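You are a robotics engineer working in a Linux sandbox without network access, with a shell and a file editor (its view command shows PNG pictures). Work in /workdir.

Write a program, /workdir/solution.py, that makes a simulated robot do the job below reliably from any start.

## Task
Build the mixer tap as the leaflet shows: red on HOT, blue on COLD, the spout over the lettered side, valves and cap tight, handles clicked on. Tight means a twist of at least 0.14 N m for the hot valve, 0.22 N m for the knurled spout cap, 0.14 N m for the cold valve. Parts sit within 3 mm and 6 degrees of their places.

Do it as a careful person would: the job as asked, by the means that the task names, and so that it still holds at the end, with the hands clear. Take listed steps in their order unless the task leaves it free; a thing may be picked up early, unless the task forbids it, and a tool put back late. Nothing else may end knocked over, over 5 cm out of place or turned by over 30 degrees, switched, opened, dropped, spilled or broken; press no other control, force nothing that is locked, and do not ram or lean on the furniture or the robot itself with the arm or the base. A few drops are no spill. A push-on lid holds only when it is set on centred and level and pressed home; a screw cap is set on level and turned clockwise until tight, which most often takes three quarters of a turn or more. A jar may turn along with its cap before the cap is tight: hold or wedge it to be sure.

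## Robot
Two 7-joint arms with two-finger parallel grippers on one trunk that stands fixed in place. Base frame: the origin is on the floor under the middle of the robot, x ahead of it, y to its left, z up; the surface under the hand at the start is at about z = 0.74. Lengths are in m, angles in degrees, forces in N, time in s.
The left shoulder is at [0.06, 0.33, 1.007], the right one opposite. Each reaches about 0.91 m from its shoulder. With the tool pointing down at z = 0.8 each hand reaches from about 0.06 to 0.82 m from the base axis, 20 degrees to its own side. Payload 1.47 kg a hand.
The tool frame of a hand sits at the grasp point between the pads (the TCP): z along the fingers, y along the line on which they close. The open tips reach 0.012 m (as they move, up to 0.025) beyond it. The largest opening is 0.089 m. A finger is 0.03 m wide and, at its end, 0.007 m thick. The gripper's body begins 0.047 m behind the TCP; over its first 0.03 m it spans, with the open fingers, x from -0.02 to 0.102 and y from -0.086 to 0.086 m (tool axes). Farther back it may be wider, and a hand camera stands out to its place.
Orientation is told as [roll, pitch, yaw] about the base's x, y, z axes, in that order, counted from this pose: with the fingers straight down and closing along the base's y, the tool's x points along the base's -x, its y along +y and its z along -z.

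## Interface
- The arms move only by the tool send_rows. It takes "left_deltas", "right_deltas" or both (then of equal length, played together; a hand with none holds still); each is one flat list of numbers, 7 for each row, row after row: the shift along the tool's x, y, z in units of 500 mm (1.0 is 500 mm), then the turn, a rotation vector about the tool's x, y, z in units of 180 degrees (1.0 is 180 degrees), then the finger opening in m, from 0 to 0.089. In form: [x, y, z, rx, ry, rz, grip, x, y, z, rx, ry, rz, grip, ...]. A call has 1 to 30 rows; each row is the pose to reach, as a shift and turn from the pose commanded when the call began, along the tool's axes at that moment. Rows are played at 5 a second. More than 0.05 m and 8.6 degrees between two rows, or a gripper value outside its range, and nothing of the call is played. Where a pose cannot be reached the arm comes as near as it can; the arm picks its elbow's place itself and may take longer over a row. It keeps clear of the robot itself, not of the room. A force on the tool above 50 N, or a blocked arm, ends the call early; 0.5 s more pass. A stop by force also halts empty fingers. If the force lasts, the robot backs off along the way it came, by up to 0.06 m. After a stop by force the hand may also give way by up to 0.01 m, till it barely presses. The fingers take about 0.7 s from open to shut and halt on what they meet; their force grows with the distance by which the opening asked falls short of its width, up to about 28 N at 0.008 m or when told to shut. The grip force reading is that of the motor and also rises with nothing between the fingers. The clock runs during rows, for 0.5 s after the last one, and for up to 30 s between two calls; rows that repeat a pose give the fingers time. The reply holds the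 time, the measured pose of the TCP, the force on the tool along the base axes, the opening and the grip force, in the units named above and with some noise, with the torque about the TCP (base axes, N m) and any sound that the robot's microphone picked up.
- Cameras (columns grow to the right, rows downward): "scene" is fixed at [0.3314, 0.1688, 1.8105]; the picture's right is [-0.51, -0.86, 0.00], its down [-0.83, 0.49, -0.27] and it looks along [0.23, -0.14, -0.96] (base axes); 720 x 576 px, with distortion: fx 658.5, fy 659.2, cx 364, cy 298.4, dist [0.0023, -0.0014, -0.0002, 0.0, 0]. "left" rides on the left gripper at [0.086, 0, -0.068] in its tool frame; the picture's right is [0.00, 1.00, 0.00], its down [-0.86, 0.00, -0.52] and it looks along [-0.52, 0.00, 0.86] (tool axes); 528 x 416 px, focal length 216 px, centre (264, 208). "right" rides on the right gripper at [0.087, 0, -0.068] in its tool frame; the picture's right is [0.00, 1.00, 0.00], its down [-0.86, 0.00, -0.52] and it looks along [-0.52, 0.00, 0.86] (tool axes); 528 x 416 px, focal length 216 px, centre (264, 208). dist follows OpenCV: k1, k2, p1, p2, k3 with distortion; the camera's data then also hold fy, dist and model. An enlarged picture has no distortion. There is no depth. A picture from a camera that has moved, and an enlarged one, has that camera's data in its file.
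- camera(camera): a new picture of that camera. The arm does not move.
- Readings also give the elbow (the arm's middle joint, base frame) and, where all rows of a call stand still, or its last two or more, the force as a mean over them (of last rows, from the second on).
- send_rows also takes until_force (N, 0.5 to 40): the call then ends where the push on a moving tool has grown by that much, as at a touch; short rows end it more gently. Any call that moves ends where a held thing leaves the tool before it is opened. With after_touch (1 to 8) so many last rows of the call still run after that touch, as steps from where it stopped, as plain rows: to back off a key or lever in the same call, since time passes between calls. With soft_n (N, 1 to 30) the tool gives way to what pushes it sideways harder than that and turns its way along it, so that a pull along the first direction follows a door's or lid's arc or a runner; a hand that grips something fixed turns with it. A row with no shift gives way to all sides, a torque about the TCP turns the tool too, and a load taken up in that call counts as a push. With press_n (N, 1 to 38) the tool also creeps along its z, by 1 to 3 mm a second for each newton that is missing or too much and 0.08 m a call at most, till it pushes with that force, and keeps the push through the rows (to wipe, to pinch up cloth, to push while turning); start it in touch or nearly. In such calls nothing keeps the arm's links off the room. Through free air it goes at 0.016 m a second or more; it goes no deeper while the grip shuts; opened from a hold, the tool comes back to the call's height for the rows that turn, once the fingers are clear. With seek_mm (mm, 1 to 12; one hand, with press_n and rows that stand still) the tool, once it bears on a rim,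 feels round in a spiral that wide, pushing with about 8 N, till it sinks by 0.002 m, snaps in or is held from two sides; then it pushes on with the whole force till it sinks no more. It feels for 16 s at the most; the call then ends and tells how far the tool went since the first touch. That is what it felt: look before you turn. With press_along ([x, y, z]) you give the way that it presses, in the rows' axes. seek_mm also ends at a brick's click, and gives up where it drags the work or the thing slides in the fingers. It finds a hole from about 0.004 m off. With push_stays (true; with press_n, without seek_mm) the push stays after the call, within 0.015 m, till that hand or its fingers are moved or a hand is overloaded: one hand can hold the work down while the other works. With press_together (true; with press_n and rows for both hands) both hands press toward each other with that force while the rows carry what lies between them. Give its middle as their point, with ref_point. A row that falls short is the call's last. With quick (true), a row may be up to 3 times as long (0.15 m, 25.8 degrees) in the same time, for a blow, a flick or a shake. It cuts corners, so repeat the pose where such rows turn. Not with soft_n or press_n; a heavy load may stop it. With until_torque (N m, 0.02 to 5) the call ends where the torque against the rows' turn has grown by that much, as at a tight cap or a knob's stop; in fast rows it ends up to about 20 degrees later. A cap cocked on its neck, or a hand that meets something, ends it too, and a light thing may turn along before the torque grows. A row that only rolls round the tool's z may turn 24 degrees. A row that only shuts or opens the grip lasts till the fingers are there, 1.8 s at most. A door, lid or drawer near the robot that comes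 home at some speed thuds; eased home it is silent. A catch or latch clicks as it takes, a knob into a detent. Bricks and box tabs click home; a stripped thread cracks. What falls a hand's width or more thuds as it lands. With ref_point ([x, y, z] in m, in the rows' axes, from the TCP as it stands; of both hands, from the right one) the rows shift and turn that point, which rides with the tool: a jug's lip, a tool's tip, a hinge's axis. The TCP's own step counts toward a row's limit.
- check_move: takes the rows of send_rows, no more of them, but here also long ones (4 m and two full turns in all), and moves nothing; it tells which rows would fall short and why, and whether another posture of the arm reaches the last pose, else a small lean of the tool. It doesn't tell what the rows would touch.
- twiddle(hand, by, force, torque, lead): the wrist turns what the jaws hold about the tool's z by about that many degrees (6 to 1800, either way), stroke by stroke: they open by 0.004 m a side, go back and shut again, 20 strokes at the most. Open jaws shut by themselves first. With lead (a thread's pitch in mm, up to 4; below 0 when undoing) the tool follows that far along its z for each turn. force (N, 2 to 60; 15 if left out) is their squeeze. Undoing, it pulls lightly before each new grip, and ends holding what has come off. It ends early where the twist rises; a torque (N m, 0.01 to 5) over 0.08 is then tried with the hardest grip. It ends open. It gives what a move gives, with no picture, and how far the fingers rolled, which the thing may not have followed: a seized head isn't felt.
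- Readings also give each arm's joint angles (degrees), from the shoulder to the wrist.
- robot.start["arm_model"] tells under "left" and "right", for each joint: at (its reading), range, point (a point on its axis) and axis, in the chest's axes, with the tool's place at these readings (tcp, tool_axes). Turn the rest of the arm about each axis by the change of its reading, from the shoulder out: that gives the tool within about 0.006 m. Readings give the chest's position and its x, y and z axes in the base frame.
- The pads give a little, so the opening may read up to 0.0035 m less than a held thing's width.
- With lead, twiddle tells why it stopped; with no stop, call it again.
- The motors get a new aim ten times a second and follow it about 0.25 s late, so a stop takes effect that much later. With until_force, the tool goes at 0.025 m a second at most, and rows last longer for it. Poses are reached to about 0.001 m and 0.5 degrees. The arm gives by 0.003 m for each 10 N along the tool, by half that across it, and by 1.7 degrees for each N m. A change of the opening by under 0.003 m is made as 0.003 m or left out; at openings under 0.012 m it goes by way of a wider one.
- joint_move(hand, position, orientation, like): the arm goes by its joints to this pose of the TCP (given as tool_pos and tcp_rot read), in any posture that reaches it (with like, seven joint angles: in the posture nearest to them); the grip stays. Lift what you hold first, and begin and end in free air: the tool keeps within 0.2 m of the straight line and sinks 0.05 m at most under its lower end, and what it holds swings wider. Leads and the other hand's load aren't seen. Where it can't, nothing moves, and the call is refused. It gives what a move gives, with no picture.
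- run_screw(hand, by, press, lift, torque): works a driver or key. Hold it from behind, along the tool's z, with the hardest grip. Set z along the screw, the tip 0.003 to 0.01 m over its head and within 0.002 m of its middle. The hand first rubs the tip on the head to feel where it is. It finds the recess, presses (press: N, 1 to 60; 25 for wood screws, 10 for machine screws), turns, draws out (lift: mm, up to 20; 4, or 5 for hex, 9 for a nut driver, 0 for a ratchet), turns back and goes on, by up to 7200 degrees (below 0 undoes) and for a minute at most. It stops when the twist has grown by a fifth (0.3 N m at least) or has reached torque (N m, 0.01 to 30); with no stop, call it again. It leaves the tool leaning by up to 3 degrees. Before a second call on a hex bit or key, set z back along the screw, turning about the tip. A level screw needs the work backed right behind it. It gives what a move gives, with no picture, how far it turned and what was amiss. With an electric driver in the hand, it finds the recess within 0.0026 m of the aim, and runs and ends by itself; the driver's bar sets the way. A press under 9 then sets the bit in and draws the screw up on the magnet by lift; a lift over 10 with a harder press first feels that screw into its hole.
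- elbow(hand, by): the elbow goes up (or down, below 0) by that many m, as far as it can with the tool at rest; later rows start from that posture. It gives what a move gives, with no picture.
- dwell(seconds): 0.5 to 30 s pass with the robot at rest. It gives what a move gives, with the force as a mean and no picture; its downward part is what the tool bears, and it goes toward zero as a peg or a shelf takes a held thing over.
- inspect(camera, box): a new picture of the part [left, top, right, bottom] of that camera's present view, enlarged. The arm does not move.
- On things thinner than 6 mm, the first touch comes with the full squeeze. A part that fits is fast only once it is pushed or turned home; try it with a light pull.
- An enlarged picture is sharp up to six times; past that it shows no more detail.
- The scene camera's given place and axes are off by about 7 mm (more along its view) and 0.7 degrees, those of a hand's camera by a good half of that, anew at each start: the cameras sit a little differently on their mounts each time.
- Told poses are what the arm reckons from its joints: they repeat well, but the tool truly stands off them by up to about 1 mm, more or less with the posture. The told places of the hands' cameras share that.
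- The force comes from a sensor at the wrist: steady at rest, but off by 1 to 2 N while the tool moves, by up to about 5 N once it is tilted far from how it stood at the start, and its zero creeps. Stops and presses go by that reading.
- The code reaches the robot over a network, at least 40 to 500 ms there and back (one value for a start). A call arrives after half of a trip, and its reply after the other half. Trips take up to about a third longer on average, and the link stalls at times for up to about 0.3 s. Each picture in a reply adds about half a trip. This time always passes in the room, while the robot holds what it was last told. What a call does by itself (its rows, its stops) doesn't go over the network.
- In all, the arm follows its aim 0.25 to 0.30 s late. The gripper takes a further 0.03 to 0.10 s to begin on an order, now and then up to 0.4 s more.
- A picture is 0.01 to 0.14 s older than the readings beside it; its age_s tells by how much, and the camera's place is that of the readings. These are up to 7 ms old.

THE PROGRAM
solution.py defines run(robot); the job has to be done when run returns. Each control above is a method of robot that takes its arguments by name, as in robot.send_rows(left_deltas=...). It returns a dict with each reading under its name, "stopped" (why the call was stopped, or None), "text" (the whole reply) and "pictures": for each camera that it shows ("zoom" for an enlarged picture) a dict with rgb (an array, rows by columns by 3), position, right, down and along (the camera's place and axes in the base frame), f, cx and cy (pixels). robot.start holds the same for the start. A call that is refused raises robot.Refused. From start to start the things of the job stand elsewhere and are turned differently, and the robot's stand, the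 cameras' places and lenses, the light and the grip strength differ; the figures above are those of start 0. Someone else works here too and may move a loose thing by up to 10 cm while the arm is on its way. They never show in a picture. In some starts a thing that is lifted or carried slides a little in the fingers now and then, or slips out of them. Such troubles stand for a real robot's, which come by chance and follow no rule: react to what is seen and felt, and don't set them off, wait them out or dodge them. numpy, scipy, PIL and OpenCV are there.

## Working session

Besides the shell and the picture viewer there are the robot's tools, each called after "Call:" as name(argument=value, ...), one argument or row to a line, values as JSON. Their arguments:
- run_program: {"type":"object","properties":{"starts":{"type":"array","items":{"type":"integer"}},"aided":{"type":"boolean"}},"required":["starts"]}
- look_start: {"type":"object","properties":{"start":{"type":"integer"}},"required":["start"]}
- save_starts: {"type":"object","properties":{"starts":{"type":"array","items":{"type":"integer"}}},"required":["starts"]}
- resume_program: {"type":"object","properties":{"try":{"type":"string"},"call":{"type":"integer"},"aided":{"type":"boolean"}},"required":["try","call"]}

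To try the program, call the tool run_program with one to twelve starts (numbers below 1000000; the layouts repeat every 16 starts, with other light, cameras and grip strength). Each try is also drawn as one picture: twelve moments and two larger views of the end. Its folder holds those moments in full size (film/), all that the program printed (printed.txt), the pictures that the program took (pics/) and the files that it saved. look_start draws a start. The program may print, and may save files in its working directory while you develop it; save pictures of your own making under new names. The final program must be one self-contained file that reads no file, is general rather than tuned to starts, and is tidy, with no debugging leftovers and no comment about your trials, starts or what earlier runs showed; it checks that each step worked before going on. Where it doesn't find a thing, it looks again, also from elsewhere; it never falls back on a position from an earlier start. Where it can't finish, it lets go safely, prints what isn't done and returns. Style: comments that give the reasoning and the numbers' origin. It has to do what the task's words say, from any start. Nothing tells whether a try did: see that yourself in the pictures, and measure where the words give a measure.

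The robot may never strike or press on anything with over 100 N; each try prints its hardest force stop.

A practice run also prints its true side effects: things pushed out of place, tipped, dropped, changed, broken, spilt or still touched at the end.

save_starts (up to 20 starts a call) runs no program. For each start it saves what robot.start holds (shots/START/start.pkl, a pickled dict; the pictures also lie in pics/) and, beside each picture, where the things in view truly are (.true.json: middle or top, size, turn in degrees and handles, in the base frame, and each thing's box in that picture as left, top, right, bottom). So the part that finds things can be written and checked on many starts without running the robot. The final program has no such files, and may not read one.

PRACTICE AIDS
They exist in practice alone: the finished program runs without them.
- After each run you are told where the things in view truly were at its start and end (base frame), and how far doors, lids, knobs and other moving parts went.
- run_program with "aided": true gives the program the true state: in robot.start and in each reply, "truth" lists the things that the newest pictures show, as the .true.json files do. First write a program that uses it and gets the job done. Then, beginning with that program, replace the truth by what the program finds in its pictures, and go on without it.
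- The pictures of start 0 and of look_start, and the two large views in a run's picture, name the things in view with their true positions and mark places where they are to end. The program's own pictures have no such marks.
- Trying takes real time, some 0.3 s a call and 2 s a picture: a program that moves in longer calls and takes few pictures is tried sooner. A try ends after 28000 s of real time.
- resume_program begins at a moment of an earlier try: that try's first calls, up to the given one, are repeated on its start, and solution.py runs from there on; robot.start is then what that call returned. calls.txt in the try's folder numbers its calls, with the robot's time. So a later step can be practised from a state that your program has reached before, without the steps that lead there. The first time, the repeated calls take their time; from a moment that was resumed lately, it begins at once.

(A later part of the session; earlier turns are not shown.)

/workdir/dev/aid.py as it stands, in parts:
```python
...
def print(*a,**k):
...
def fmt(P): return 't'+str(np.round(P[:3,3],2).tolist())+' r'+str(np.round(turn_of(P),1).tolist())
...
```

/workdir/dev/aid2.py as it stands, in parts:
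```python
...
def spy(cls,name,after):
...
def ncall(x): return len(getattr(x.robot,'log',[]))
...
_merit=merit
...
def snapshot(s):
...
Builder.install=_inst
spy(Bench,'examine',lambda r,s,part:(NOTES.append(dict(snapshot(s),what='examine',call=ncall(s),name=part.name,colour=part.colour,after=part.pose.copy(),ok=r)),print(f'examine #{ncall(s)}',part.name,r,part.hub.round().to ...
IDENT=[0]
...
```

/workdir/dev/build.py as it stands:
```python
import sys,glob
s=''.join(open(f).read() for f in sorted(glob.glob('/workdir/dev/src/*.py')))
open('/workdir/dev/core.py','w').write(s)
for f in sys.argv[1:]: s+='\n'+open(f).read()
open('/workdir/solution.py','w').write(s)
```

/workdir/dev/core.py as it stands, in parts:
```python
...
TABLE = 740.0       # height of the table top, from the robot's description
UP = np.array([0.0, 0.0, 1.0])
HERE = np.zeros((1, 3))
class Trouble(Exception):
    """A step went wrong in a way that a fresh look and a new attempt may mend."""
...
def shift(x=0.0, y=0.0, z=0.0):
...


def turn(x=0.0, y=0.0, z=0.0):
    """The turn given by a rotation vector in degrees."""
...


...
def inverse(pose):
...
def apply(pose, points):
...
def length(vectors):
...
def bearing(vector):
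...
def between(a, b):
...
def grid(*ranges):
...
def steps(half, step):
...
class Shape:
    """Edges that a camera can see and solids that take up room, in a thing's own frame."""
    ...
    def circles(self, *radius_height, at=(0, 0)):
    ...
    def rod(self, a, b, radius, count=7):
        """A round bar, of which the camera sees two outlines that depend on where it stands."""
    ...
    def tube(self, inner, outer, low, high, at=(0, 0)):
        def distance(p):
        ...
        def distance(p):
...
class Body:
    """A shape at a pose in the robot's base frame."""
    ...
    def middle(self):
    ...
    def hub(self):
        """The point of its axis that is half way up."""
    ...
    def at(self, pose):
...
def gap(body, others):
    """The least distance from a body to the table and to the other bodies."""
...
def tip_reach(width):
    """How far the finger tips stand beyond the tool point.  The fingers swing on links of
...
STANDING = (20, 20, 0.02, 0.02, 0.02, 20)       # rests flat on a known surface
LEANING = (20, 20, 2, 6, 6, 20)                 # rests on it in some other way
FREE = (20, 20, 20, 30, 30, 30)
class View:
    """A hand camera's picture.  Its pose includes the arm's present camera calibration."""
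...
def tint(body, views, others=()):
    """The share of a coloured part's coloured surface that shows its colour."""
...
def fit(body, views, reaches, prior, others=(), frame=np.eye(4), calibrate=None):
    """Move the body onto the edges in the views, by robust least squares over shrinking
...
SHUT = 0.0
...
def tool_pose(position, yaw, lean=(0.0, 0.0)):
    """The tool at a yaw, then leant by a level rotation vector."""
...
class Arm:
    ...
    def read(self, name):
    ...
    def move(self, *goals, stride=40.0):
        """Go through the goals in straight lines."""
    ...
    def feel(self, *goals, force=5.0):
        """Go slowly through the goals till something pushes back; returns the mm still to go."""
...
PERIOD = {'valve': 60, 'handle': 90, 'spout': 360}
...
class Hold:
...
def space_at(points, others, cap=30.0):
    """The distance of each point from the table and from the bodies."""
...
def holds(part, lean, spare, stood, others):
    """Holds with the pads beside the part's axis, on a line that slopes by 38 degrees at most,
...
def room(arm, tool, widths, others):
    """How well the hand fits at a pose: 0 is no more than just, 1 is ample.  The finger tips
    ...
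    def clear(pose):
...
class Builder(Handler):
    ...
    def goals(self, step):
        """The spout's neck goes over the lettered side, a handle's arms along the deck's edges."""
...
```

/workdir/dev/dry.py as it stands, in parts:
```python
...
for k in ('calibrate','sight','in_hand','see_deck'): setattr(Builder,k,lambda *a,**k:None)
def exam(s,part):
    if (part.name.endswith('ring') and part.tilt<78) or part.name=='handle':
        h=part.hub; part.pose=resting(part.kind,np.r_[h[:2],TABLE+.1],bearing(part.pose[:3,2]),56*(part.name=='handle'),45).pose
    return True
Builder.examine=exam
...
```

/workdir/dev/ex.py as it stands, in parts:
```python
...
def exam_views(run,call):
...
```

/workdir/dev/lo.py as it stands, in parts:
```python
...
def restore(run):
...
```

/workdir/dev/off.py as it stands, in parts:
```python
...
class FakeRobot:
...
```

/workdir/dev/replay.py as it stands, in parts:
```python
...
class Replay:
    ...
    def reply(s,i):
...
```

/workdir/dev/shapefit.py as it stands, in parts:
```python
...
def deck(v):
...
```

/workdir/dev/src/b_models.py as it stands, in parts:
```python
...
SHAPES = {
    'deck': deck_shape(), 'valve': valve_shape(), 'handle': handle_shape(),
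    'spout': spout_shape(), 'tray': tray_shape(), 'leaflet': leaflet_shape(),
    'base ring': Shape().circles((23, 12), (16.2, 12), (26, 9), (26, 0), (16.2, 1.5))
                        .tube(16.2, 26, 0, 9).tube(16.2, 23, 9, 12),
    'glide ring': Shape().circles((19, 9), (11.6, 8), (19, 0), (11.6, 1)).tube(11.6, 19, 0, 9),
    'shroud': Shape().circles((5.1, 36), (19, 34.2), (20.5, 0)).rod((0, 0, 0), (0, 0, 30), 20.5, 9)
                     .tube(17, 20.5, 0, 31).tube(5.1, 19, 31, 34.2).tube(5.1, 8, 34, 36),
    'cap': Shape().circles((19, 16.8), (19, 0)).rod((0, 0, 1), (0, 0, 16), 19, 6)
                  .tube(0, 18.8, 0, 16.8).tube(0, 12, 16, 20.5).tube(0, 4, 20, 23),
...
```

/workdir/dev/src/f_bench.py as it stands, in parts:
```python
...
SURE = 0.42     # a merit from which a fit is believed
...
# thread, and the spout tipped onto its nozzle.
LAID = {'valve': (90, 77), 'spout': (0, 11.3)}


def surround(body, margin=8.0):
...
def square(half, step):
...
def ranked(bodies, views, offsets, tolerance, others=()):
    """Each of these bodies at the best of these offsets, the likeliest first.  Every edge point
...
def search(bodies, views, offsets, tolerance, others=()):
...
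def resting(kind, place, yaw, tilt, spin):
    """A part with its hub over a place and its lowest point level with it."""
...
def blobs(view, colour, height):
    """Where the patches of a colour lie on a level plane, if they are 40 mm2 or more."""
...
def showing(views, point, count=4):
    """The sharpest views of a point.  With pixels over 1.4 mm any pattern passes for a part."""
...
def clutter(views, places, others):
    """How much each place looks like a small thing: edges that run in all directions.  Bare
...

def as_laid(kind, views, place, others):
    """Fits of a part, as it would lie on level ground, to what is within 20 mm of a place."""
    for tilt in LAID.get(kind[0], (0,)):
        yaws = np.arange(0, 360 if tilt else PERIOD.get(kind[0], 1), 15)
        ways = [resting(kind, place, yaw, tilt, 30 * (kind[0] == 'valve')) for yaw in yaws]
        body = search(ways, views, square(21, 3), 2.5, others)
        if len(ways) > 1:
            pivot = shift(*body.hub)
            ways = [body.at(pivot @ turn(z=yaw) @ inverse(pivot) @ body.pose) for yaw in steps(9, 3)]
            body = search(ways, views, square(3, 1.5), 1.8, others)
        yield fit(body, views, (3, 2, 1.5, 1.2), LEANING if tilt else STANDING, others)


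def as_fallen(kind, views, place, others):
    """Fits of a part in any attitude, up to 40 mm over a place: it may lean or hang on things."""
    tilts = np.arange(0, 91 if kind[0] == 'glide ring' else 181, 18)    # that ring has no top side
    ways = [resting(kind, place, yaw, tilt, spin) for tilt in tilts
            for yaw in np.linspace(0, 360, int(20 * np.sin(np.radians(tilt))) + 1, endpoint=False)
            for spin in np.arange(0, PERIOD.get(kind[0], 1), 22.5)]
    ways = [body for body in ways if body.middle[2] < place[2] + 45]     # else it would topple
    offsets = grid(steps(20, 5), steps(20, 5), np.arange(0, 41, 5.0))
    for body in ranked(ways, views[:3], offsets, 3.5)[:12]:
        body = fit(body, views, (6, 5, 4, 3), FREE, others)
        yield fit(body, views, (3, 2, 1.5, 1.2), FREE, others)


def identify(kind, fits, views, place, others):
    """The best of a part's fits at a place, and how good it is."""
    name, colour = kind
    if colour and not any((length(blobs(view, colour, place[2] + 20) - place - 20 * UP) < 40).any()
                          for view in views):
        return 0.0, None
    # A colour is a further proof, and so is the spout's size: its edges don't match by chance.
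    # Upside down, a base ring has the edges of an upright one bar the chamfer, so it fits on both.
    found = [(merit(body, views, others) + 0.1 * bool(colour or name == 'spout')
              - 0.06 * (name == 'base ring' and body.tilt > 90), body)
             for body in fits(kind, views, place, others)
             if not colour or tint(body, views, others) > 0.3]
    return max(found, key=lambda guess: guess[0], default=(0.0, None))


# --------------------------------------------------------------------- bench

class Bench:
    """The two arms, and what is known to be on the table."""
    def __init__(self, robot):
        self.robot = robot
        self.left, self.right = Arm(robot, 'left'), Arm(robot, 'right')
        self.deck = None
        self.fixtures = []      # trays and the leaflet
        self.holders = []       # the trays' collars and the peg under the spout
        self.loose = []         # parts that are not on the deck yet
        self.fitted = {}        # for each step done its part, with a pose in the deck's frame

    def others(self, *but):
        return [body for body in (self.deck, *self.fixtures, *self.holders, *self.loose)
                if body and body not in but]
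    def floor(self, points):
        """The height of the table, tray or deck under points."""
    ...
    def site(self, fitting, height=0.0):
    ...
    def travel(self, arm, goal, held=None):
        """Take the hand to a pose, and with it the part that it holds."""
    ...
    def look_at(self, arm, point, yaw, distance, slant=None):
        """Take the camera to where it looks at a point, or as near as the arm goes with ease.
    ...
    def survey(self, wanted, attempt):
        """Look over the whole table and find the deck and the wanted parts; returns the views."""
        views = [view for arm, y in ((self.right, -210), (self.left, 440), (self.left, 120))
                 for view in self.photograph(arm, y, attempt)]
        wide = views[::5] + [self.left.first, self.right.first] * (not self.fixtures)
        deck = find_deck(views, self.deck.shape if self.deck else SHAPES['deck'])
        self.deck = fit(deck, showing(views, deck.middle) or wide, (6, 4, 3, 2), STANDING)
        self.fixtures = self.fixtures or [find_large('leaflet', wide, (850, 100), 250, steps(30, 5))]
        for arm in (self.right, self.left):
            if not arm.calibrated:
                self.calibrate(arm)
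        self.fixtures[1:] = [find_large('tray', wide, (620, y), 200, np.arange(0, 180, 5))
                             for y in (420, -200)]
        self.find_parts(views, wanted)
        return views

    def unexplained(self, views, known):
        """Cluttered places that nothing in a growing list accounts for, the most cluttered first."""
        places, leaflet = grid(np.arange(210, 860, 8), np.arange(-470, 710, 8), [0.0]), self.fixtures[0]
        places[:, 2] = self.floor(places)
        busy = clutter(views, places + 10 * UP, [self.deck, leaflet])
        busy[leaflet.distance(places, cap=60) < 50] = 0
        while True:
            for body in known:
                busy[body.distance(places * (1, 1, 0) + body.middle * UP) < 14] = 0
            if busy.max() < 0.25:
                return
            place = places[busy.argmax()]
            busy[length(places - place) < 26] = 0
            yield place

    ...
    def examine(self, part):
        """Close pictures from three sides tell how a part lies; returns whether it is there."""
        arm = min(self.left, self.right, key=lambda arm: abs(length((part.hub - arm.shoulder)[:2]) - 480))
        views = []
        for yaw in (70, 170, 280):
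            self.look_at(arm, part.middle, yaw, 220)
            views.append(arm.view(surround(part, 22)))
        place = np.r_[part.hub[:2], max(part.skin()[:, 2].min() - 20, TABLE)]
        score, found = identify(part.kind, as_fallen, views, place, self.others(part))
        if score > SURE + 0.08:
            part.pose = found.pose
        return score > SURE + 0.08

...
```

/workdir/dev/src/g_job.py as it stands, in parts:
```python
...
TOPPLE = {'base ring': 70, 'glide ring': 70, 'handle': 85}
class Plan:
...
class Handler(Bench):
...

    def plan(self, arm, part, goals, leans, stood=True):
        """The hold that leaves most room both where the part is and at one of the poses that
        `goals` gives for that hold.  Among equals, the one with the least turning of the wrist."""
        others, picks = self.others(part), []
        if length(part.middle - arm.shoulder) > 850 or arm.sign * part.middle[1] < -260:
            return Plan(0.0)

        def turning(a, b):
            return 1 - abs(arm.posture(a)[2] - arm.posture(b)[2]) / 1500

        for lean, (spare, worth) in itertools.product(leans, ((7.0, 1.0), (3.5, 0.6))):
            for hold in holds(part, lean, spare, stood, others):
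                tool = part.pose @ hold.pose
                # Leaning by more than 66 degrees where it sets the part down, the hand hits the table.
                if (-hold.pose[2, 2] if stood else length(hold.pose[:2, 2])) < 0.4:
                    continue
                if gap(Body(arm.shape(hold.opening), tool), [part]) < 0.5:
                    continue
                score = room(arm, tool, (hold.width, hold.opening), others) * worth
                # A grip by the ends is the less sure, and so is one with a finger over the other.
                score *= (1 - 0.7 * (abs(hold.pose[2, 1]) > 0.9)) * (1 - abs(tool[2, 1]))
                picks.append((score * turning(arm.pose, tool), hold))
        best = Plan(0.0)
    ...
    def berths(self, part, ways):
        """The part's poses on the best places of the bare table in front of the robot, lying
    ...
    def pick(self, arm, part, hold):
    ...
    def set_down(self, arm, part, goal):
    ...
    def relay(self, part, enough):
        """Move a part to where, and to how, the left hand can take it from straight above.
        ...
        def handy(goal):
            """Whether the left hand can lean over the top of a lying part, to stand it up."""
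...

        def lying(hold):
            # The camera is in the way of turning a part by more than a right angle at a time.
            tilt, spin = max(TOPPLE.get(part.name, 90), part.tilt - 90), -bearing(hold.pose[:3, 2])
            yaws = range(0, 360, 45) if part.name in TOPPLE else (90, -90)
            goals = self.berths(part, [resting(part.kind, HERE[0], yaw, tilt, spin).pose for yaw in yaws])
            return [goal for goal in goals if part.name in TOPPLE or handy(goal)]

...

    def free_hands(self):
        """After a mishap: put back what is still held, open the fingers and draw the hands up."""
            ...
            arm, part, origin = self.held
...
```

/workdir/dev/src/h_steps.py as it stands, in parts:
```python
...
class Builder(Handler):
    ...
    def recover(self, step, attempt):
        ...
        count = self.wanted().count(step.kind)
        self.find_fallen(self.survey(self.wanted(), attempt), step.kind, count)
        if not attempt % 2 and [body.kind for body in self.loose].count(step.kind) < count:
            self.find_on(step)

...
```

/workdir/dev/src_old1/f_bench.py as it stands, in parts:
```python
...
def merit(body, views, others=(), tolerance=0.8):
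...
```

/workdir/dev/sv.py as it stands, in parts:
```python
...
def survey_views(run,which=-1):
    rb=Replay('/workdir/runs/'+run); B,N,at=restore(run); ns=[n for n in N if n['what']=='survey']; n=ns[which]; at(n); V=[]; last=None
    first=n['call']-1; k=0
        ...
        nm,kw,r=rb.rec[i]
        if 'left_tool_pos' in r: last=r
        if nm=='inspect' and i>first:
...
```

```bash
cd /workdir/dev; python3 - <<'EOF'
p='src/b_models.py'; s=open(p).read()
old=s[s.index("    'shroud': Shape()"):s.index("    'cap': Shape()")]
new='''    'shroud': Shape().circles((5.1, 36), (19, 34.2), (20.5, 0), (17.6, 0))
                     .rod((0, 0, 0), (0, 0, 30), 20.5, 9).tube(17.6, 20.5, 0, 4)
                     .tube(0, 20.5, 4, 31).tube(5.1, 19, 31, 34.2).tube(5.1, 8, 34, 36),
'''
s=s.replace(old,new); open(p,'w').write(s)

p='src/f_bench.py'; s=open(p).read()
old=s[s.index("def as_laid("):s.index("# --------------------------------------------------------------------- bench")]
new='''def as_laid(kind, views, place, others):
    """A part's best fit, as it would lie on level ground within 20 mm of a place, and its merit."""
    name, colour = kind
    if colour and not any((length(blobs(view, colour, place[2] + 20) - place - 20 * UP) < 40).any()
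                          for view in views):
        return 0.0, None
    found = []
    for tilt in LAID.get(name, (0,)):
        yaws = np.arange(0, 360 if tilt else PERIOD.get(name, 1), 15)
        ways = [resting(kind, place, yaw, tilt, 30 * (name == 'valve')) for yaw in yaws]
        body = search(ways, views, square(21, 3), 2.5, others)
        if len(ways) > 1:
            pivot = shift(*body.hub)
            ways = [body.at(pivot @ turn(z=yaw) @ inverse(pivot) @ body.pose) for yaw in steps(9, 3)]
            body = search(ways, views, square(3, 1.5), 1.8, others)
        body = fit(body, views, (3, 2, 1.5, 1.2), LEANING if tilt else STANDING, others)
        if not colour or tint(body, views, others) > 0.3:
            # A colour is a further proof, and so is the spout's size: its edges don't match by chance.
            found.append((merit(body, views, others) + 0.1 * bool(colour or name == 'spout'), body))
    return max(found, key=lambda guess: guess[0], default=(0.0, None))


def as_fallen(kind, views, spots):
    """Rough fits of a part in any attitude, with its middle at any of the spots, the best first."""
    shape, centre = SHAPES[kind[0]], spots.mean(0)
    tilts = np.arange(0, 91 if kind[0] == 'glide ring' else 181, 18)    # that ring has no top side
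    ways = [turn(z=yaw) @ turn(y=tilt) @ turn(z=spin) @ shift(*-shape.middle) for tilt in tilts
            for yaw in np.linspace(0, 360, int(20 * np.sin(np.radians(tilt))) + 1, endpoint=False)
            for spin in np.arange(0, PERIOD.get(kind[0], 1), 22.5)]
    ways = [Body(shape, shift(*centre) @ way, *kind) for way in ways
            if apply(way, shape.skin)[:, 2].min() > -45]        # else it would topple
    return ranked(ways, views, spots - centre, 4.5)


def refined(body, views, others):
    """A rough fit made exact."""
    pivot = shift(*body.middle)
    ways = [body.at(pivot @ turn(*by) @ inverse(pivot) @ body.pose) for by in grid(*[steps(7, 7)] * 3)]
    body = search(ways, views, grid(*[steps(6, 3)] * 3), 2.5, others)
    return fit(fit(body, views, (4, 3, 3), FREE, others), views, (2, 1.5, 1.2), FREE, others)


'''
s=s.replace(old,new)

old=s[s.index("    def unexplained(self, views, known):"):]
new='''    def map_clutter(self, views):
        """Rate every spot of the table, but for those at the leaflet, which pictures the parts."""
        leaflet = self.fixtures[0]
        self.spots[:, 2] = self.floor(self.spots)
        self.busy = clutter(views, self.spots + 10 * UP, [self.deck, leaflet])
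        self.busy[leaflet.distance(self.spots, cap=60) < 50] = 0

    def under(self, body):
        return body.distance(self.spots * (1, 1, 0) + body.middle * UP) < 14

    def unexplained(self, rating, known):
        """Spots that nothing in a growing list accounts for, the highest rated first."""
        rating = rating.copy()
        while True:
            for body in known:
                rating[self.under(body)] = 0
            if rating.max() <= 0:
                return
            place = self.spots[rating.argmax()]
            rating[length(self.spots - place) < 26] = 0
            yield place

    def has_room(self, body, found, slack=5):
        """Whether a fit is more than a second sight of something that is there already."""
        twins = [apply(self.deck.pose, part.hub) for part in self.fitted.values() if part.name == body.name]
        return (all(length(body.hub - hub) > 10 for hub in twins)
                and all(length(body.hub - other.hub) > 20 for other in found)
                and gap(body, [self.deck, *found]) > -slack)

    def find_parts(self, views, wanted):
        """Name what lies at each cluttered place beside the deck, till all parts are found."""
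        wanted, guesses, found = [*wanted, ('collar', None), ('collar', None)], [], []

        def guess(kind, place):
            near = showing(views, place + 10 * UP)
            return as_laid(kind, near, place, [self.deck, self.fixtures[0]]) if near else (0.0, None)

        def choose(level):
            missing, found[:] = list(wanted), []
            for score, body in sorted(guesses, key=lambda guess: -guess[0]):
                if score > level and body.kind in missing and self.has_room(body, found):
                    missing.remove(body.kind)
                    found.append(body)
            return missing

        for place in self.unexplained((self.busy - 0.25) * (self.spots[:, 2] < TABLE + 20), found):
            for kind in set(wanted):
                score, body = guess(kind, place)
                if score > 0.3 and self.floor(body.hub) != place[2]:
                    score, body = guess(kind, np.r_[body.hub[:2], self.floor(body.hub)])
                guesses.append((score, body))
            if not choose(SURE + 0.1):
                break
        choose(SURE)
        self.loose = [body for body in found if body.name != 'collar']
        # The peg is hidden under the nozzle of the spout as that stands in its tray.
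        pegs = [body for body in self.holders if body.name == 'peg']
        pegs += [Body(SHAPES['peg'], body.pose @ shift(x=116), 'peg') for body in self.loose
                 if body.name == 'spout' and body.tilt < 5]
        self.holders = pegs[:1] + [body for body in found if body.name == 'collar']

    def examine(self, part):
        """Close pictures from three sides tell how a part lies, near where it is thought to be;
        returns whether it is there."""
        arm = min(self.left, self.right, key=lambda arm: abs(length((part.hub - arm.shoulder)[:2]) - 480))
        others, loose = self.others(part), [body for body in self.loose if body is not part]
        # It rests on something, so its middle is no farther from that than its radius.
        size = part.shape.radius
        spots = part.middle * (1, 1, 0) + grid(*[steps(max(size - 15, 28), 7)] * 2, TABLE + np.arange(6, 135, 7))
        spots = spots[space_at(spots, others, 60.0) < min(size, 42)]
        views = []
        for yaw in (70, 170, 280):
            self.look_at(arm, spots.mean(0), yaw, 230)
            views.append(arm.view(grid(*zip(spots.min(0) - 25, spots.max(0) + 25))))
        rough = (body for body in as_fallen(part.kind, views, spots) if self.has_room(body, loose, 10))
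        fits = [refined(body, views, others) for body in itertools.islice(rough, 12)]
        # Upside down, a base ring has the edges of an upright one bar the chamfer, so it fits on both.
        found = [(merit(body, views, others) - 0.06 * (body.name == 'base ring' and body.tilt > 90), body)
                 for body in fits if self.has_room(body, loose) and gap(body, others) < 8
                 and (not body.colour or tint(body, views, others) > 0.3)]
        score, body = max(found, key=lambda guess: guess[0], default=(0.0, None))
        if score > SURE + 0.1:
            part.pose = body.pose
        return score > SURE + 0.1

    def find_fallen(self, kind, fitting, count):
        """After a mishap the parts of a kind may lie anyhow.  Those that seem to lie as usual
        are examined first, then the places where there is clutter that was not there at first."""
        def places():
            yield from usual
            new = self.unexplained(self.busy - self.usual_clutter - 0.08, self.loose + self.holders)
            yield from itertools.islice(new, 2)
            yield self.site(fitting)[:3, 3]
            yield from itertools.islice(new, 3)

        usual = [body.middle for body in self.loose if body.kind == kind]
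        self.loose = [body for body in self.loose if body.kind != kind]
        for place in places():
            part = Body(SHAPES[kind[0]], shift(*(place - SHAPES[kind[0]].middle)), *kind)
            try:
                self.loose += [part] * self.examine(part)
            except Trouble as trouble:
                print(f'Looking for the {part.name}: {trouble}.')
            if [body.kind for body in self.loose].count(kind) == count:
                return
'''
s=s.replace(old,new)
s=s.replace('''        self.find_parts(views, wanted)
        return views
''','''        self.map_clutter(views)
        self.find_parts(views, wanted)
        if self.usual_clutter is None:
            # What is there besides the parts stays there.  Each spot takes its neighbours' most.
            rest = self.busy * ~np.any([self.under(body) for body in self.loose + self.holders], axis=0)
            self.usual_clutter = cv2.dilate(rest.reshape(len(ALONG), -1), np.ones((3, 3))).ravel()
''')
s=s.replace('''"""Look over the whole table and find the deck and the wanted parts; returns the views."""''','''"""Look over the whole table and find the deck and the wanted parts."""''')
s=s.replace('''        self.fitted = {}        # for each step done its part, with a pose in the deck's frame
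''','''        self.fitted = {}        # for each step done its part, with a pose in the deck's frame
        self.spots = grid(ALONG, ACROSS, [TABLE])
        self.busy = self.usual_clutter = None       # the spots' clutter, now and at the start
''')
s=s.replace('''LAID = {'valve': (90, 77), 'spout': (0, 11.3)}
''','''LAID = {'valve': (90, 77), 'spout': (0, 11.3)}
ALONG, ACROSS = np.arange(210, 860, 8), np.arange(-470, 710, 8)     # the table within reach
''')
open(p,'w').write(s)

p='src/h_steps.py'; s=open(p).read()
s=s.replace('''        self.find_fallen(self.survey(self.wanted(), attempt), step.kind, count)
''','''        self.survey(self.wanted(), attempt)
        self.find_fallen(step.kind, step.fitting, count)
''')
open(p,'w').write(s)
EOF
cd ..; python3 dev/build.py; cd dev; cat > t10.py <<'EOF'
# t10.py RUN... : for each later survey, the rank of the truly found part among the newly cluttered places
from sv import *
TRUE={'019_start65':{625:(370,-2)},'019_start67':{746:(580,215)},'019_start68':{641:(450,-100)},'019_start70':{528:None}}
for run in sys.argv[1:]:
    B,V,ns=survey_views(run,0) if 0 else (None,None,None)
    rb=Replay('/workdir/runs/'+run); B,N,at=restore(run); ns=[n for n in N if n['what']=='survey']; usual=None
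    for k,n in enumerate(ns[:12]):
        if k: B,V,_=survey_views(run,k)
        else:
            at(n); V=[]; last=rb.start
            for i,(nm,kw,r) in enumerate(rb.rec):
                if 'left_tool_pos' in r: last=r
                if nm=='inspect' and len(V)<30: B.left.reply=B.right.reply=last; V.append(View(rb.reply(i)['pictures']['zoom'],getattr(B,kw['camera'])))
        B.map_clutter(V)
        if not k:
            rest=B.busy*~np.any([B.under(b) for b in B.loose+B.holders],axis=0); usual=cv2.dilate(rest.reshape(len(ALONG),-1),np.ones((3,3))).ravel(); continue
        nxt=ns[k+1]['call'] if k+1<len(ns) else 1e9
        ex=[e for e in N if e['what']=='examine' and n['call']<e['call']<nxt]
        if not ex: continue
        name=ex[0]['name']; known=[b for b in B.loose if b.name!=name]+B.holders; r=B.busy-usual-.08
        P=list(itertools.islice(B.unexplained(r,known),6))
        print(run[-2:],n['call'],name,[apply(e['after'],SHAPES[name].middle).round().astype(int).tolist() for e in ex if e['ok']][:2],' '.join(f"{p[0]:.0f},{p[1]:.0f}{'d' if p[2]>760 else ''}:{r[length(B.spots-p).argmin()]:.2f}" for p in P),flush=True)
EOF
(python3 t10.py 019_start64 019_start65 019_start66 019_start69 > /tmp/a.txt 2>&1 & python3 t10.py 019_start67 019_start68 019_start70 > /tmp/b.txt 2>&1; wait); cat /tmp/a.txt /tmp/b.txt | cut -c1-200
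```

```text
64 139 base ring [[571, -77, 757]] 578,-78:0.34 210,602:0.28 546,-78:0.28 250,514:0.17 602,-62:0.16 226,626:0.12
64 236 valve [[351, -56, 753]] 506,-214:0.47 362,-46:0.39 210,610:0.35 522,-190:0.33 338,-62:0.25 250,514:0.16
64 363 valve [[386, 60, 753]] 386,58:0.35 362,42:0.29 410,74:0.21 210,610:0.18 218,530:0.16 386,26:0.15
64 526 shroud [] 338,66:0.39 210,610:0.34 314,82:0.21 338,34:0.19 250,514:0.18 354,90:0.17
64 583 shroud [[693, 82, 762], [335, 83, 760]] 338,66:0.51 322,98:0.26 322,42:0.21 306,74:0.16 354,90:0.16 218,-270:0.13
64 681 handle [[543, 172, 756]] 634,-118:0.41 546,154:0.28 602,-126:0.24 546,186:0.24 618,-94:0.23 210,602:0.21
64 795 handle [[553, 79, 790]] 210,610:0.30 546,66d:0.17 234,626:0.12 242,690:0.12 242,-302:0.11 562,98d:0.10
64 845 handle [[553, 79, 790]] 546,66d:0.25 554,98d:0.15 218,-270:0.13 802,706:0.13 234,514:0.12 554,138d:0.11
64 895 handle [[553, 79, 790]] 546,66d:0.22 522,122d:0.18 562,90d:0.15 522,-198:0.10 626,-110:0.09 530,162:0.07
64 943 handle [[553, 79, 790]] 210,602:0.27 546,66d:0.18 250,514:0.17 218,530:0.17 226,626:0.14 554,98d:0.11
64 995 handle [[553, 79, 790]] 546,74d:0.23 562,98d:0.14 218,-270:0.13 794,706:0.13 234,514:0.13 554,138d:0.10
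65 158 valve [[377, 83, 753]] 394,-38:0.40 378,-62:0.31 370,66:0.28 218,514:0.25 234,682:0.20 714,98:0.19
65 216 valve [[360, 141, 753]] 394,-30:0.38 386,-62:0.31 354,122:0.29 370,154:0.23 338,98:0.13 218,-238:0.11
65 342 valve [[345, -125, 753]] 354,-110:0.33 210,522:0.25 338,-134:0.25 714,98:0.19 242,658:0.18 234,506:0.16
65 489 shroud [[555, 105, 758]] 554,106:0.41 562,138:0.28 210,522:0.24 714,98:0.21 234,682:0.17 234,506:0.17
65 547 shroud [[555, 105, 759]] 562,106:0.41 570,138:0.29 546,82:0.17 218,-238:0.12 538,122:0.11 218,-302:0.09
65 617 shroud [] 370,10:0.33 354,-14:0.21 386,34:0.15 378,-46:0.12 346,26:0.08 562,530:0.05
65 728 shroud [] 370,10:0.36 218,514:0.25 714,98:0.19 234,682:0.16 394,26:0.15 282,-446:0.12
65 795 shroud [] 666,594:0.39 690,610:0.26 378,18:0.23 354,-6:0.18 218,-238:0.12 210,-302:0.08
65 937 shroud [] 370,10:0.33 354,-14:0.20 386,34:0.15 378,-46:0.11 346,26:0.08 562,530:0.05
65 1100 shroud [] 378,18:0.23 354,-6:0.18 218,-238:0.12 858,-174:0.10 378,-46:0.09 218,-302:0.07
66 121 base ring [[603, 400, 750], [569, -14, 750]] 602,402:0.41 554,-14:0.36 578,-30:0.34 730,162:0.27 578,2:0.26 578,386:0.23
66 189 base ring [[569, -14, 750], [579, 345, 755]] 570,-30:0.36 554,-6:0.29 594,354:0.28 570,338:0.25 586,-6:0.23 594,322:0.14
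66 265 base ring [[569, -14, 750], [409, -89, 746]] 570,-30:0.36 554,-6:0.32 402,-94:0.29 586,-6:0.29 426,-78:0.24 402,-62:0.17
66 458 valve [[617, 173, 786]] 730,162:0.31 634,162d:0.27 210,530:0.21 250,514:0.18 634,154:0.17 610,178d:0.16
66 604 shroud [[552, -184, 762]] 554,-190:0.43 538,-166:0.26 730,162:0.26 210,530:0.20 250,514:0.18 570,-166:0.09
66 679 handle [[688, 414, 760]] 682,418:0.45 658,-22:0.42 666,-54:0.26 730,162:0.26 690,-22:0.24 242,514:0.15
66 851 cap [[660, 600, 755]] 658,594:0.42 730,162:0.31 674,-110:0.22 234,514:0.19 594,162:0.18 586,178d:0.17
69 127 base ring [[564, -118, 750], [612, 275, 757]] 626,266:0.39 578,-118:0.36 546,-118:0.31 594,266:0.31 210,602:0.26 562,-94:0.21
69 230 valve [[433, 122, 753]] 530,-182:0.44 450,138:0.39 506,-198:0.36 434,114:0.28 210,602:0.22 498,138:0.17
69 430 shroud [[409, 53, 758]] 410,26:0.33 394,50:0.31 410,74:0.26 210,602:0.25 426,50:0.17 498,138:0.15
69 502 handle [[696, 252, 757]] 650,-134:0.41 666,-110:0.31 698,234:0.28 698,266:0.25 682,-134:0.25 210,610:0.15
69 606 handle [[408, 56, 753]] 410,58:0.39 386,42:0.29 410,26:0.27 762,146:0.18 434,74:0.17 210,610:0.17
69 690 glide ring [[632, 462, 748]] 626,458:0.49 658,466:0.20 762,146:0.19 210,602:0.16 226,626:0.13 706,130d:0.13
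67 144 valve [[395, 512, 753]] 434,-110:0.46 402,530:0.40 850,130:0.33 450,-134:0.32 210,506:0.28 386,506:0.24
67 202 valve [[440, 263, 753]] 434,-110:0.46 450,-134:0.36 434,282:0.29 842,130:0.26 442,250:0.17 850,234:0.16
67 336 valve [[464, 89, 753]] 466,114:0.34 850,130:0.33 466,82:0.26 210,514:0.21 258,-470:0.16 242,506:0.10
67 395 valve [[515, 16, 753]] 530,42:0.33 842,130:0.28 522,10:0.27 858,218:0.21 858,314:0.13 498,-6:0.13
67 517 shroud [[506, -242, 762], [722, 188, 823]] 498,-238:0.41 514,-262:0.34 850,130:0.33 218,506:0.24 530,-238:0.17 258,-470:0.17
67 738 spout [[846, -105, 825]] 850,130:0.34 210,514:0.29 626,-166:0.26 562,282:0.22 554,282d:0.21 842,210:0.17
67 792 spout [] 842,130:0.31 554,290:0.26 626,-166:0.26 858,306:0.21 858,242:0.21 594,194d:0.20
67 1058 spout [[898, 108, 838]] 850,130:0.35 626,-166:0.26 554,282:0.22 234,506:0.17 258,-470:0.17 594,194d:0.16
67 1152 spout [[941, -251, 812]] 842,130:0.31 554,290:0.26 626,-166:0.26 842,234:0.20 594,194d:0.20 570,274d:0.18
67 1276 spout [[833, -4, 793]] 562,282d:0.34 626,-158:0.26 554,290:0.22 594,194d:0.19 642,-182:0.10 482,578:0.10
67 1327 spout [[645, 156, 859]] 850,130:0.34 626,-166:0.25 562,282:0.22 554,282d:0.21 258,-470:0.18 218,514:0.18
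68 182 valve [[715, 113, 810]] 610,-150:0.48 562,210d:0.36 282,666:0.32 642,-142:0.30 578,258d:0.27 738,66:0.26
68 238 valve [] 610,-142:0.45 554,202d:0.41 634,-158:0.34 650,-134:0.27 706,98d:0.25 578,258d:0.22
68 320 valve [[713, 113, 817]] 618,-150:0.49 562,210d:0.36 650,-134:0.30 650,170d:0.29 714,106d:0.27 578,258d:0.25
68 551 shroud [[630, -193, 762], [669, 206, 793]] 634,-206:0.46 626,-174:0.34 650,186d:0.33 554,210d:0.32 738,66:0.31 578,258d:0.30
68 633 shroud [[630, -193, 762], [717, 115, 775]] 634,-190:0.38 554,202d:0.34 434,-110:0.32 578,250d:0.26 458,-78:0.26 706,98d:0.23
68 840 shroud [[720, 116, 803]] 450,-102:0.40 282,666:0.32 554,210d:0.31 578,258d:0.31 738,66:0.30 458,-70:0.26
68 923 shroud [[724, 118, 775], [720, 116, 803]] 554,202d:0.37 434,-110:0.32 714,90d:0.28 578,250d:0.26 458,-78:0.26 730,170d:0.20
68 1066 shroud [[718, 117, 784], [570, 200, 770]] 450,-94:0.38 434,-118:0.34 554,202d:0.29 650,170d:0.29 578,258d:0.28 738,162d:0.24
68 1241 shroud [[719, 117, 803]] 450,-102:0.41 282,666:0.33 738,66:0.32 554,210d:0.31 578,258d:0.31 450,-70:0.25
68 1331 shroud [[577, 211, 769], [720, 116, 803]] 450,-94:0.38 434,-118:0.33 650,170d:0.30 578,258d:0.28 738,162d:0.24 722,138d:0.23
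68 1496 shroud [[721, 115, 803], [720, 116, 803]] 450,-102:0.41 738,66:0.33 282,666:0.32 578,258d:0.31 562,194d:0.26 458,-70:0.24
70 139 base ring [[650, 64, 762]] 626,82:0.32 666,66:0.29 634,50:0.22 210,522:0.18 274,-422:0.14 226,642:0.13
70 234 valve [[506, 193, 753]] 442,-54:0.37 514,218:0.35 450,-22:0.29 506,186:0.23 722,82:0.16 210,522:0.16
70 373 valve [[432, 143, 753]] 434,162:0.37 434,130:0.25 722,82:0.17 218,522:0.12 226,642:0.12 434,194:0.11
70 521 shroud [] 434,66:0.28 450,98:0.27 210,522:0.18 450,42:0.17 210,650:0.14 274,-422:0.12
70 636 shroud [[445, 72, 761]] 658,594:0.41 442,74:0.31 674,618:0.26 770,258d:0.24 458,98:0.20 442,42:0.18
70 927 handle [[676, 49, 765]] 674,58:0.32 690,34:0.22 210,522:0.14 282,-422:0.14 226,642:0.13 706,66:0.11
70 977 handle [[676, 49, 765]] 658,594:0.41 674,42:0.27 674,618:0.27 658,66:0.20 770,266d:0.16 698,66:0.16
70 1027 handle [[676, 49, 765]] 682,42:0.30 666,66:0.24 674,10:0.11 698,66:0.10 770,290d:0.09 650,42:0.09
70 1075 handle [[676, 49, 765]] 674,58:0.30 690,34:0.21 210,522:0.14 282,-422:0.14 706,66:0.12 674,10:0.11
70 1127 handle [[676, 49, 765]] 674,42:0.28 658,66:0.20 690,66:0.19 770,266d:0.15 210,-238:0.14 762,306d:0.13
70 1175 handle [[676, 49, 765]] 682,42:0.30 666,66:0.25 674,10:0.11 698,66:0.10 770,290d:0.10 650,42:0.09
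```

```bash
cd /workdir/dev; python3 - <<'EOF'
p='src/f_bench.py'; s=open(p).read()
s=s.replace('''    def unexplained(self, rating, known):
        """Spots that nothing in a growing list accounts for, the highest rated first."""
''','''    def unexplained(self, rating, known, apart):
        """Spots that nothing in a growing list accounts for, the highest rated first."""
''').replace("rating[length(self.spots - place) < 26] = 0","rating[length((self.spots - place)[:, :2]) < apart] = 0")
s=s.replace("(self.spots[:, 2] < TABLE + 20), found):","(self.spots[:, 2] < TABLE + 20), found, 26):")
s=s.replace('''            new = self.unexplained(self.busy - self.usual_clutter - 0.08, self.loose + self.holders)
            yield from itertools.islice(new, 2)
            yield self.site(fitting)[:3, 3]
            yield from itertools.islice(new, 3)
''','''            # A part's clutter is at its rim; smoothed, it is highest at the middle.
            gain = np.maximum(self.busy - self.usual_clutter, 0) * self.bare(self.loose + self.holders)
            gain = cv2.GaussianBlur(gain.reshape(len(ALONG), -1), (0, 0), 2).ravel()
            new = self.unexplained(gain - 0.04, [], 45)
            yield from itertools.islice(new, 2)
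            yield self.site(fitting)[:3, 3]
            yield from itertools.islice(new, 4)
''')
s=s.replace('''    def under(self, body):
        return body.distance(self.spots * (1, 1, 0) + body.middle * UP) < 14
''','''    def bare(self, bodies):
        """Which spots are clear of all these bodies."""
        return np.all([body.distance(self.spots * (1, 1, 0) + body.middle * UP) > 14 for body in bodies], axis=0)
''')
s=s.replace('''        rating = rating.copy()
        while True:
            for body in known:
                rating[self.under(body)] = 0
            if rating.max() <= 0:
                return
''','''        while (rating := rating * self.bare(known)).max() > 0:
''')
s=s.replace("rest = self.busy * ~np.any([self.under(body) for body in self.loose + self.holders], axis=0)","rest = self.busy * self.bare(self.loose + self.holders)")
s=s.replace("steps(max(size - 15, 28), 7)","steps(max(size - 15, 35), 7)")
open(p,'w').write(s)
p='t10.py'; s=open(p).read()
s=s.replace("B.busy*~np.any([B.under(b) for b in B.loose+B.holders],axis=0)","B.busy*B.bare(B.loose+B.holders)")
s=s.replace("known=[b for b in B.loose if b.name!=name]+B.holders; r=B.busy-usual-.08","T=[apply(e['after'],SHAPES[name].middle) for e in ex if e['ok']]; known=[b for b in B.loose if b.kind!=(name,ex[0]['colour']) or (len(T)>1 and length(b.middle-T[0])<9)]+B.holders; r=cv2.GaussianBlur((np.maximum(B.busy-usual,0)*B.bare(known)).reshape(len(ALONG),-1),(0,0),2).ravel()-.04")
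s=s.replace("B.unexplained(r,known),6","B.unexplained(r,[],45),6").replace("ns[:12]","ns[:8]")
open(p,'w').write(s)
EOF
cd ..; python3 dev/build.py; cd dev; python3 --version
(python3 t10.py 019_start64 019_start65 019_start66 019_start69 > /tmp/a.txt 2>&1 & python3 t10.py 019_start67 019_start68 019_start70 > /tmp/b.txt 2>&1; wait); cat /tmp/a.txt /tmp/b.txt | cut -c1-150
```

```text
Python 3.13.15
64 139 base ring [[571, -77, 757]] 570,-78:0.22 210,610:0.09 258,706:0.06 610,-54:0.04 530,-102:0.02 290,-470:0.02
64 236 valve [[351, -56, 753]] 362,-46:0.26 330,-78:0.15 210,610:0.11 258,706:0.06 386,-86:0.04 362,2:0.03
64 363 valve [[386, 60, 753]] 386,58:0.27 354,26:0.11 210,618:0.09 418,90:0.07 266,706:0.04 410,18:0.04
64 526 shroud [] 338,66:0.27 306,98:0.12 210,610:0.12 258,706:0.07 338,18:0.07 354,114:0.06
64 583 shroud [[693, 82, 762], [335, 83, 760]] 338,66:0.30 306,98:0.11 210,-270:0.09 794,706:0.08 306,34:0.06 362,106:0.06
64 681 handle [[543, 172, 756]] 538,170:0.21 210,610:0.12 562,210:0.08 258,706:0.07 586,170:0.03 626,314:0.03
64 795 handle [[553, 79, 790]] 210,610:0.12 554,82d:0.08 258,706:0.07 626,314:0.03 250,634:0.02 370,178:0.02
65 158 valve [[377, 83, 753]] 370,66:0.19 394,106:0.10 210,514:0.08 242,690:0.07 274,-470:0.04 242,642:0.04
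65 216 valve [[360, 141, 753]] 354,138:0.21 386,170:0.10 210,-238:0.07 354,90:0.07 210,-310:0.05 770,706:0.03
65 342 valve [[345, -125, 753]] 346,-118:0.22 210,522:0.08 242,706:0.07 250,658:0.06 378,-86:0.04 274,-470:0.04
65 489 shroud [[555, 105, 758]] 554,114:0.29 210,522:0.07 242,706:0.07 562,162:0.07 554,66:0.06 250,658:0.05
65 547 shroud [[555, 105, 759]] 562,114:0.27 210,-238:0.07 530,82:0.07 210,-310:0.06 562,162:0.04 210,-142:0.03
65 617 shroud [] 370,18:0.20 338,-14:0.08 378,-38:0.03 330,42:0.03 402,50:0.02 410,-6:0.00
65 728 shroud [] 370,18:0.21 338,-14:0.09 242,706:0.07 210,522:0.06 274,-470:0.06 250,658:0.04
66 121 base ring [[603, 400, 750], [569, -14, 750]] 562,-22:0.16 210,634:0.04 234,522:0.04 594,10:0.04 258,706:0.02 818,514:0.01
66 189 base ring [[569, -14, 750], [579, 345, 755]] 586,346:0.19 794,706:0.07 546,322:0.03 738,706:0.02 210,-470:0.01 218,530:0.01
66 265 base ring [[569, -14, 750], [409, -89, 746]] 410,-86:0.24 410,-134:0.09 410,-38:0.06 450,-62:0.03 370,-110:0.03 450,-110:0.03
66 458 valve [[617, 173, 786]] 626,162:0.13 650,122:0.06 210,634:0.05 210,530:0.04 258,522:0.02 594,194d:0.02
66 604 shroud [[552, -184, 762]] 554,-182:0.27 210,530:0.04 210,634:0.04 258,514:0.02 810,506:0.02 258,706:0.02
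66 679 handle [[688, 414, 760]] 682,418:0.25 210,634:0.05 242,522:0.03 714,386:0.02 818,514:0.01 258,706:0.01
66 851 cap [[660, 600, 755]] 658,602:0.25 682,-118:0.11 602,162:0.10 210,634:0.05 234,522:0.04 666,-22:0.03
69 127 base ring [[564, -118, 750], [612, 275, 757]] 618,266:0.25 210,618:0.10 586,298:0.07 578,242:0.05 266,706:0.05 258,618:0.03
69 230 valve [[433, 122, 753]] 442,130:0.26 410,98:0.11 210,618:0.10 466,170:0.06 410,162:0.05 266,706:0.05
69 430 shroud [[409, 53, 758]] 402,50:0.28 402,2:0.12 426,90:0.12 210,618:0.10 378,90:0.06 442,26:0.05
69 502 handle [[696, 252, 757]] 698,250:0.17 210,618:0.08 266,706:0.03 674,322:0.03 258,618:0.02 282,-470:0.01
69 606 handle [[408, 56, 753]] 402,50:0.33 434,82:0.13 210,618:0.10 370,18:0.07 434,18:0.07 378,90:0.05
69 690 glide ring [[632, 462, 748]] 626,458:0.25 210,618:0.08 266,706:0.05 674,322:0.03 658,-134:0.02 210,530:0.02
67 144 valve [[395, 512, 753]] 402,522:0.24 394,-470:0.08 210,514:0.08 370,490:0.07 266,-470:0.04 370,554:0.03
67 202 valve [[440, 263, 753]] 434,274:0.16 858,-318:0.08 434,226:0.06 826,-350:0.05 434,322:0.02 858,-390:0.01
67 336 valve [[464, 89, 753]] 466,98:0.22 394,-470:0.08 466,50:0.06 210,514:0.05 466,146:0.04 266,-470:0.04
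67 395 valve [[515, 16, 753]] 522,26:0.21 858,-318:0.08 490,-6:0.06 826,-350:0.05 546,66:0.04 858,-390:0.02
67 517 shroud [[506, -242, 762], [722, 188, 823]] 402,-470:0.08 210,514:0.06 266,-470:0.05 210,626:0.04 354,-470:0.02 370,194:0.02
67 738 spout [[846, -105, 825]] 626,-166:0.13 394,-470:0.09 554,290:0.09 210,514:0.06 602,202d:0.05 554,146:0.04
67 792 spout [] 626,-166:0.13 858,-318:0.12 562,290:0.11 826,-350:0.08 594,202d:0.07 594,122:0.03
68 182 valve [[715, 113, 810]] 274,674:0.21 554,218d:0.13 578,258d:0.11 210,530:0.10 722,66d:0.10 242,706:0.10
68 238 valve [] 554,210d:0.15 570,258d:0.11 714,82d:0.09 258,706:0.06 514,186:0.05 762,706:0.04
68 320 valve [[713, 113, 817]] 554,210d:0.13 570,258d:0.11 714,90d:0.10 514,186:0.07 738,162d:0.06 634,138d:0.05
68 551 shroud [[630, -193, 762], [669, 206, 793]] 274,674:0.21 666,202d:0.14 570,250d:0.13 242,706:0.10 210,530:0.10 538,202d:0.10
68 633 shroud [[630, -193, 762], [717, 115, 775]] 442,-110:0.23 466,-70:0.14 570,250d:0.12 538,210d:0.09 258,706:0.07 418,-70:0.07
68 840 shroud [[720, 116, 803]] 450,-94:0.29 274,674:0.23 426,-134:0.13 570,250d:0.13 242,706:0.12 210,530:0.11
68 923 shroud [[724, 118, 775], [720, 116, 803]] 442,-110:0.23 466,-70:0.14 570,250d:0.12 538,210d:0.10 714,82d:0.07 258,706:0.07
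70 139 base ring [[650, 64, 762]] 642,66:0.19 210,642:0.09 690,58:0.07 210,522:0.06 282,-430:0.03 258,650:0.03
70 234 valve [[506, 193, 753]] 514,210:0.20 490,170:0.08 210,642:0.06 210,522:0.05 258,-470:0.03 282,-430:0.03
70 373 valve [[432, 143, 753]] 434,154:0.24 210,642:0.08 434,106:0.07 434,202:0.06 210,530:0.04 394,178:0.03
70 521 shroud [] 442,74:0.21 450,122:0.11 210,642:0.09 410,42:0.07 210,522:0.07 466,34:0.04
70 636 shroud [[445, 72, 761]] 442,74:0.24 666,602:0.23 770,706:0.09 450,122:0.09 210,-238:0.08 410,42:0.07
70 927 handle [[676, 49, 765]] 682,50:0.21 210,642:0.09 674,-14:0.05 730,50:0.05 210,530:0.04 282,-430:0.03
70 977 handle [[676, 49, 765]] 666,602:0.24 674,42:0.17 754,706:0.09 210,-238:0.08 210,-318:0.06 634,66:0.05
```

```bash
cd /workdir/dev; python3 - <<'EOF'
p='src/f_bench.py'; s=open(p).read()
s=s.replace("gain - 0.04, [], 45","gain - 0.06, [], 45"); open(p,'w').write(s)
p='src/g_job.py'; s=open(p).read()
s=s.replace('''    def plan(self, arm, part, goals, leans, stood=True):
        """The hold that leaves most room both where the part is and at one of the poses that
        `goals` gives for that hold.  Among equals, the one with the least turning of the wrist."""''','''    def plan(self, arm, part, goals, leans, tilt=0):
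        """The hold that leaves most room both where the part is and at one of the poses, of that
        tilt, that `goals` gives for the hold.  Among equals, the one that turns the wrist least."""''')
s=s.replace("holds(part, lean, spare, stood, others):","holds(part, lean, spare, tilt == 0, others):")
s=s.replace("if (-hold.pose[2, 2] if stood else length(hold.pose[:2, 2])) < 0.4:","if abs(between(hold.pose[:3, 2], -UP) - tilt) > 66.4:")
old=s[s.index("        def lying(hold):"):s.index("    def free_hands(self):")]
new='''        def goals(hold):
            if tilt == 0:
                return standing
            spin, flat = -bearing(hold.pose[:3, 2]), tilt == 90 and part.name not in TOPPLE
            ways = [resting(part.kind, HERE[0], yaw, tilt, spin).pose
                    for yaw in ((90, -90) if flat else range(0, 360, 45))]
            return [goal for goal in self.berths(part, ways) if not flat or handy(goal)]

        # Best is to stand it up, next best to lay it on its side, and else it is moved as it lies.
        # The camera is in the way of turning it by more than a right angle at a time.
        gentle, steep = (-12, 12, -24, 24), (-35, 35, -30, 30, -45, 45, -55, 55, -60, 60)
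        side = max(TOPPLE.get(part.name, 90), part.tilt - 90)
        tries = [(0, (0,)), (0, gentle)] if part.tilt < 30 else [
            (0, (0, *gentle, *steep)), (side, (0, -15, 15)), (side, (-24, 24, *steep)), (part.tilt, (0, *gentle))]
        best = Plan(0.0)
        for tilt, leans in tries:
            for arm in (self.left, self.right):
                best = max(best, self.plan(arm, part, goals, leans, tilt), key=lambda plan: plan.score)
            if best.score > enough:
                break
        if best.arm:
            self.pick(best.arm, part, best.hold)
            self.set_down(best.arm, part, best.goal)
        else:
            self.shove(part)
        steady = best.arm and (part.tilt < 30 or part.name == 'valve' and abs(part.tilt - 90) < 1)
        if not steady and not self.examine(part):
            raise Trouble(f'the {part.name} has rolled away')

    def shove(self, part):
        """Push a part that is hemmed in by some 55 mm, with shut fingers, to where it offers most holds."""
        others, skin, choices = self.others(part), part.skin(), []
        level = max(skin[:, 2].min() + 4, part.middle[2] - 8) + tip_reach(SHUT)
        for angle in range(0, 360, 15):
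            way = apply(turn(z=angle), (1, 0, 0))
            path = [part.at(shift(*(far * way + 4 * UP)) @ part.pose) for far in range(5, 56, 10)]
            if min(gap(moved, others) for moved in path) < -1:
                continue
            offers = len(holds(path[-1], 0, 7.0, False, others))
            # The shut fingers are 30 mm across; they come down 2 mm behind the part.
            behind = part.middle + way * (((skin - part.middle) @ way).min() - 17)
            for arm, side in itertools.product((self.left, self.right), range(0, 360, 90)):
                tools = [tool_pose(np.r_[(behind + far * way)[:2], level], angle + side) for far in (0, 20, 40, 62)]
                space = min(room(arm, tool, (SHUT,), others) for tool in tools)
                if space > 0:
                    choices.append((offers + space, arm, tools, path[-1].pose))
        if not choices:
            raise Trouble(f'no way to grip the {part.name}')
        _, arm, tools, pose = max(choices, key=lambda choice: choice[0])
        arm.grip = SHUT
        self.travel(arm, shift(z=50) @ tools[0])
        if arm.feel(tools[0]) < 6 and arm.feel(tools[-1]) < 30:
            part.pose = pose
        arm.move(shift(z=50) @ arm.pose, stride=15)

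'''
s=s.replace(old,new); open(p,'w').write(s)
p='aid2.py'; s=open(p).read()
s=s[:s.index("spy(Bench,'examine'")]+'''BEST=[0]; _refined=refined
def refined(*a):
    r=_refined(*a); BEST.append(round(float(_merit(r,a[1],a[2])),2)); return r
_examine=Bench.examine
def _ex(s,part):
    BEST[:]=[]; t=time.process_time(); at=part.middle.round().tolist(); r=_examine(s,part)
    NOTES.append(dict(snapshot(s),what='examine',call=ncall(s),name=part.name,colour=part.colour,after=part.pose.copy(),ok=r,at=at))
    print(f'examine #{ncall(s)}',part.name,at,r,part.middle.round().tolist() if r else '',round(part.tilt),sorted(BEST)[-3:],f'{time.process_time()-t:.0f}s'); return r
Bench.examine=_ex
spy(Builder,'find_on',lambda r,s,step: print('find_on',r))
spy(Handler,'shove',lambda r,s,part: print('shoved to',part.middle.round().tolist()))
'''
open(p,'w').write(s)
p='dry.py'; s=open(p).read()
s=s.replace("def exam(s,part):\n","def exam(s,part):\n    OUT.append('x')\n    if not (SH and SH.pop()) and part.tilt>100: return True\n").replace("W=[0];","SH=[]; W=[0];")
open(p,'w').write(s)
EOF
cd ..; python3 dev/build.py; cd dev; cat > /tmp/e.py <<'EOF'
import sys; sys.path.insert(0,'/workdir/dev')
from ex import exam_views
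sys.argv=['x','-v']
from dry import *
for run,c in (('019_start64',802),('019_start70',1082)):
    B,V,part=exam_views(run,c); B.loose.append(part); t=time.time(); B.robot=FakeRobot(B.robot.start); OUT.clear()
    B.examine=lambda p:True
    B.relay(part,.2); print(OUT,part.middle.round(),round(part.tilt),fmt(B.left.pose),fmt(B.right.pose),time.time()-t)
EOF
python3 /tmp/e.py
```

```text
  plan left handle 0 (0,) 0.0
  plan right handle 0 (0,) 0.0
  plan left handle 0 (85,) 0.0
  plan right handle 0 (85,) 0.0
  plan left handle -24 (85,) 0.0
  plan right handle -24 (85,) 0.0
  plan left handle 0 (np.float64(54.46167424348177),) 0.0
  plan right handle 0 (np.float64(54.46167424348177),) 0.0
[] [539.  26. 794.] 54 t[545.91  53.25 856.15] r[178.46 -23.49   0.  ] t[ 509.8 -519.7  999.9] r[-1.763e+02  3.571e+01  1.200e-01] 17.668447494506836
  plan left handle 0 (0,) 0.0
  plan right handle 0 (0,) 0.0
  plan left handle 0 (85,) 0.0
  plan right handle 0 (85,) 0.0
  plan left handle -24 (85,) 0.0
  plan right handle -24 (85,) 0.0
  plan left handle 0 (np.float64(171.03741968704855),) 0.2
  plan right handle 0 (np.float64(171.03741968704855),) 0.2
['L2/5'] [ 410. -100.  755.] 171 t[ 408.79 -111.76  816.93] r[-119.96  132.9     1.36] t[ 510.1 -520.1 1000.2] r[-176.26   35.7     0.43] 13.684062004089355
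```

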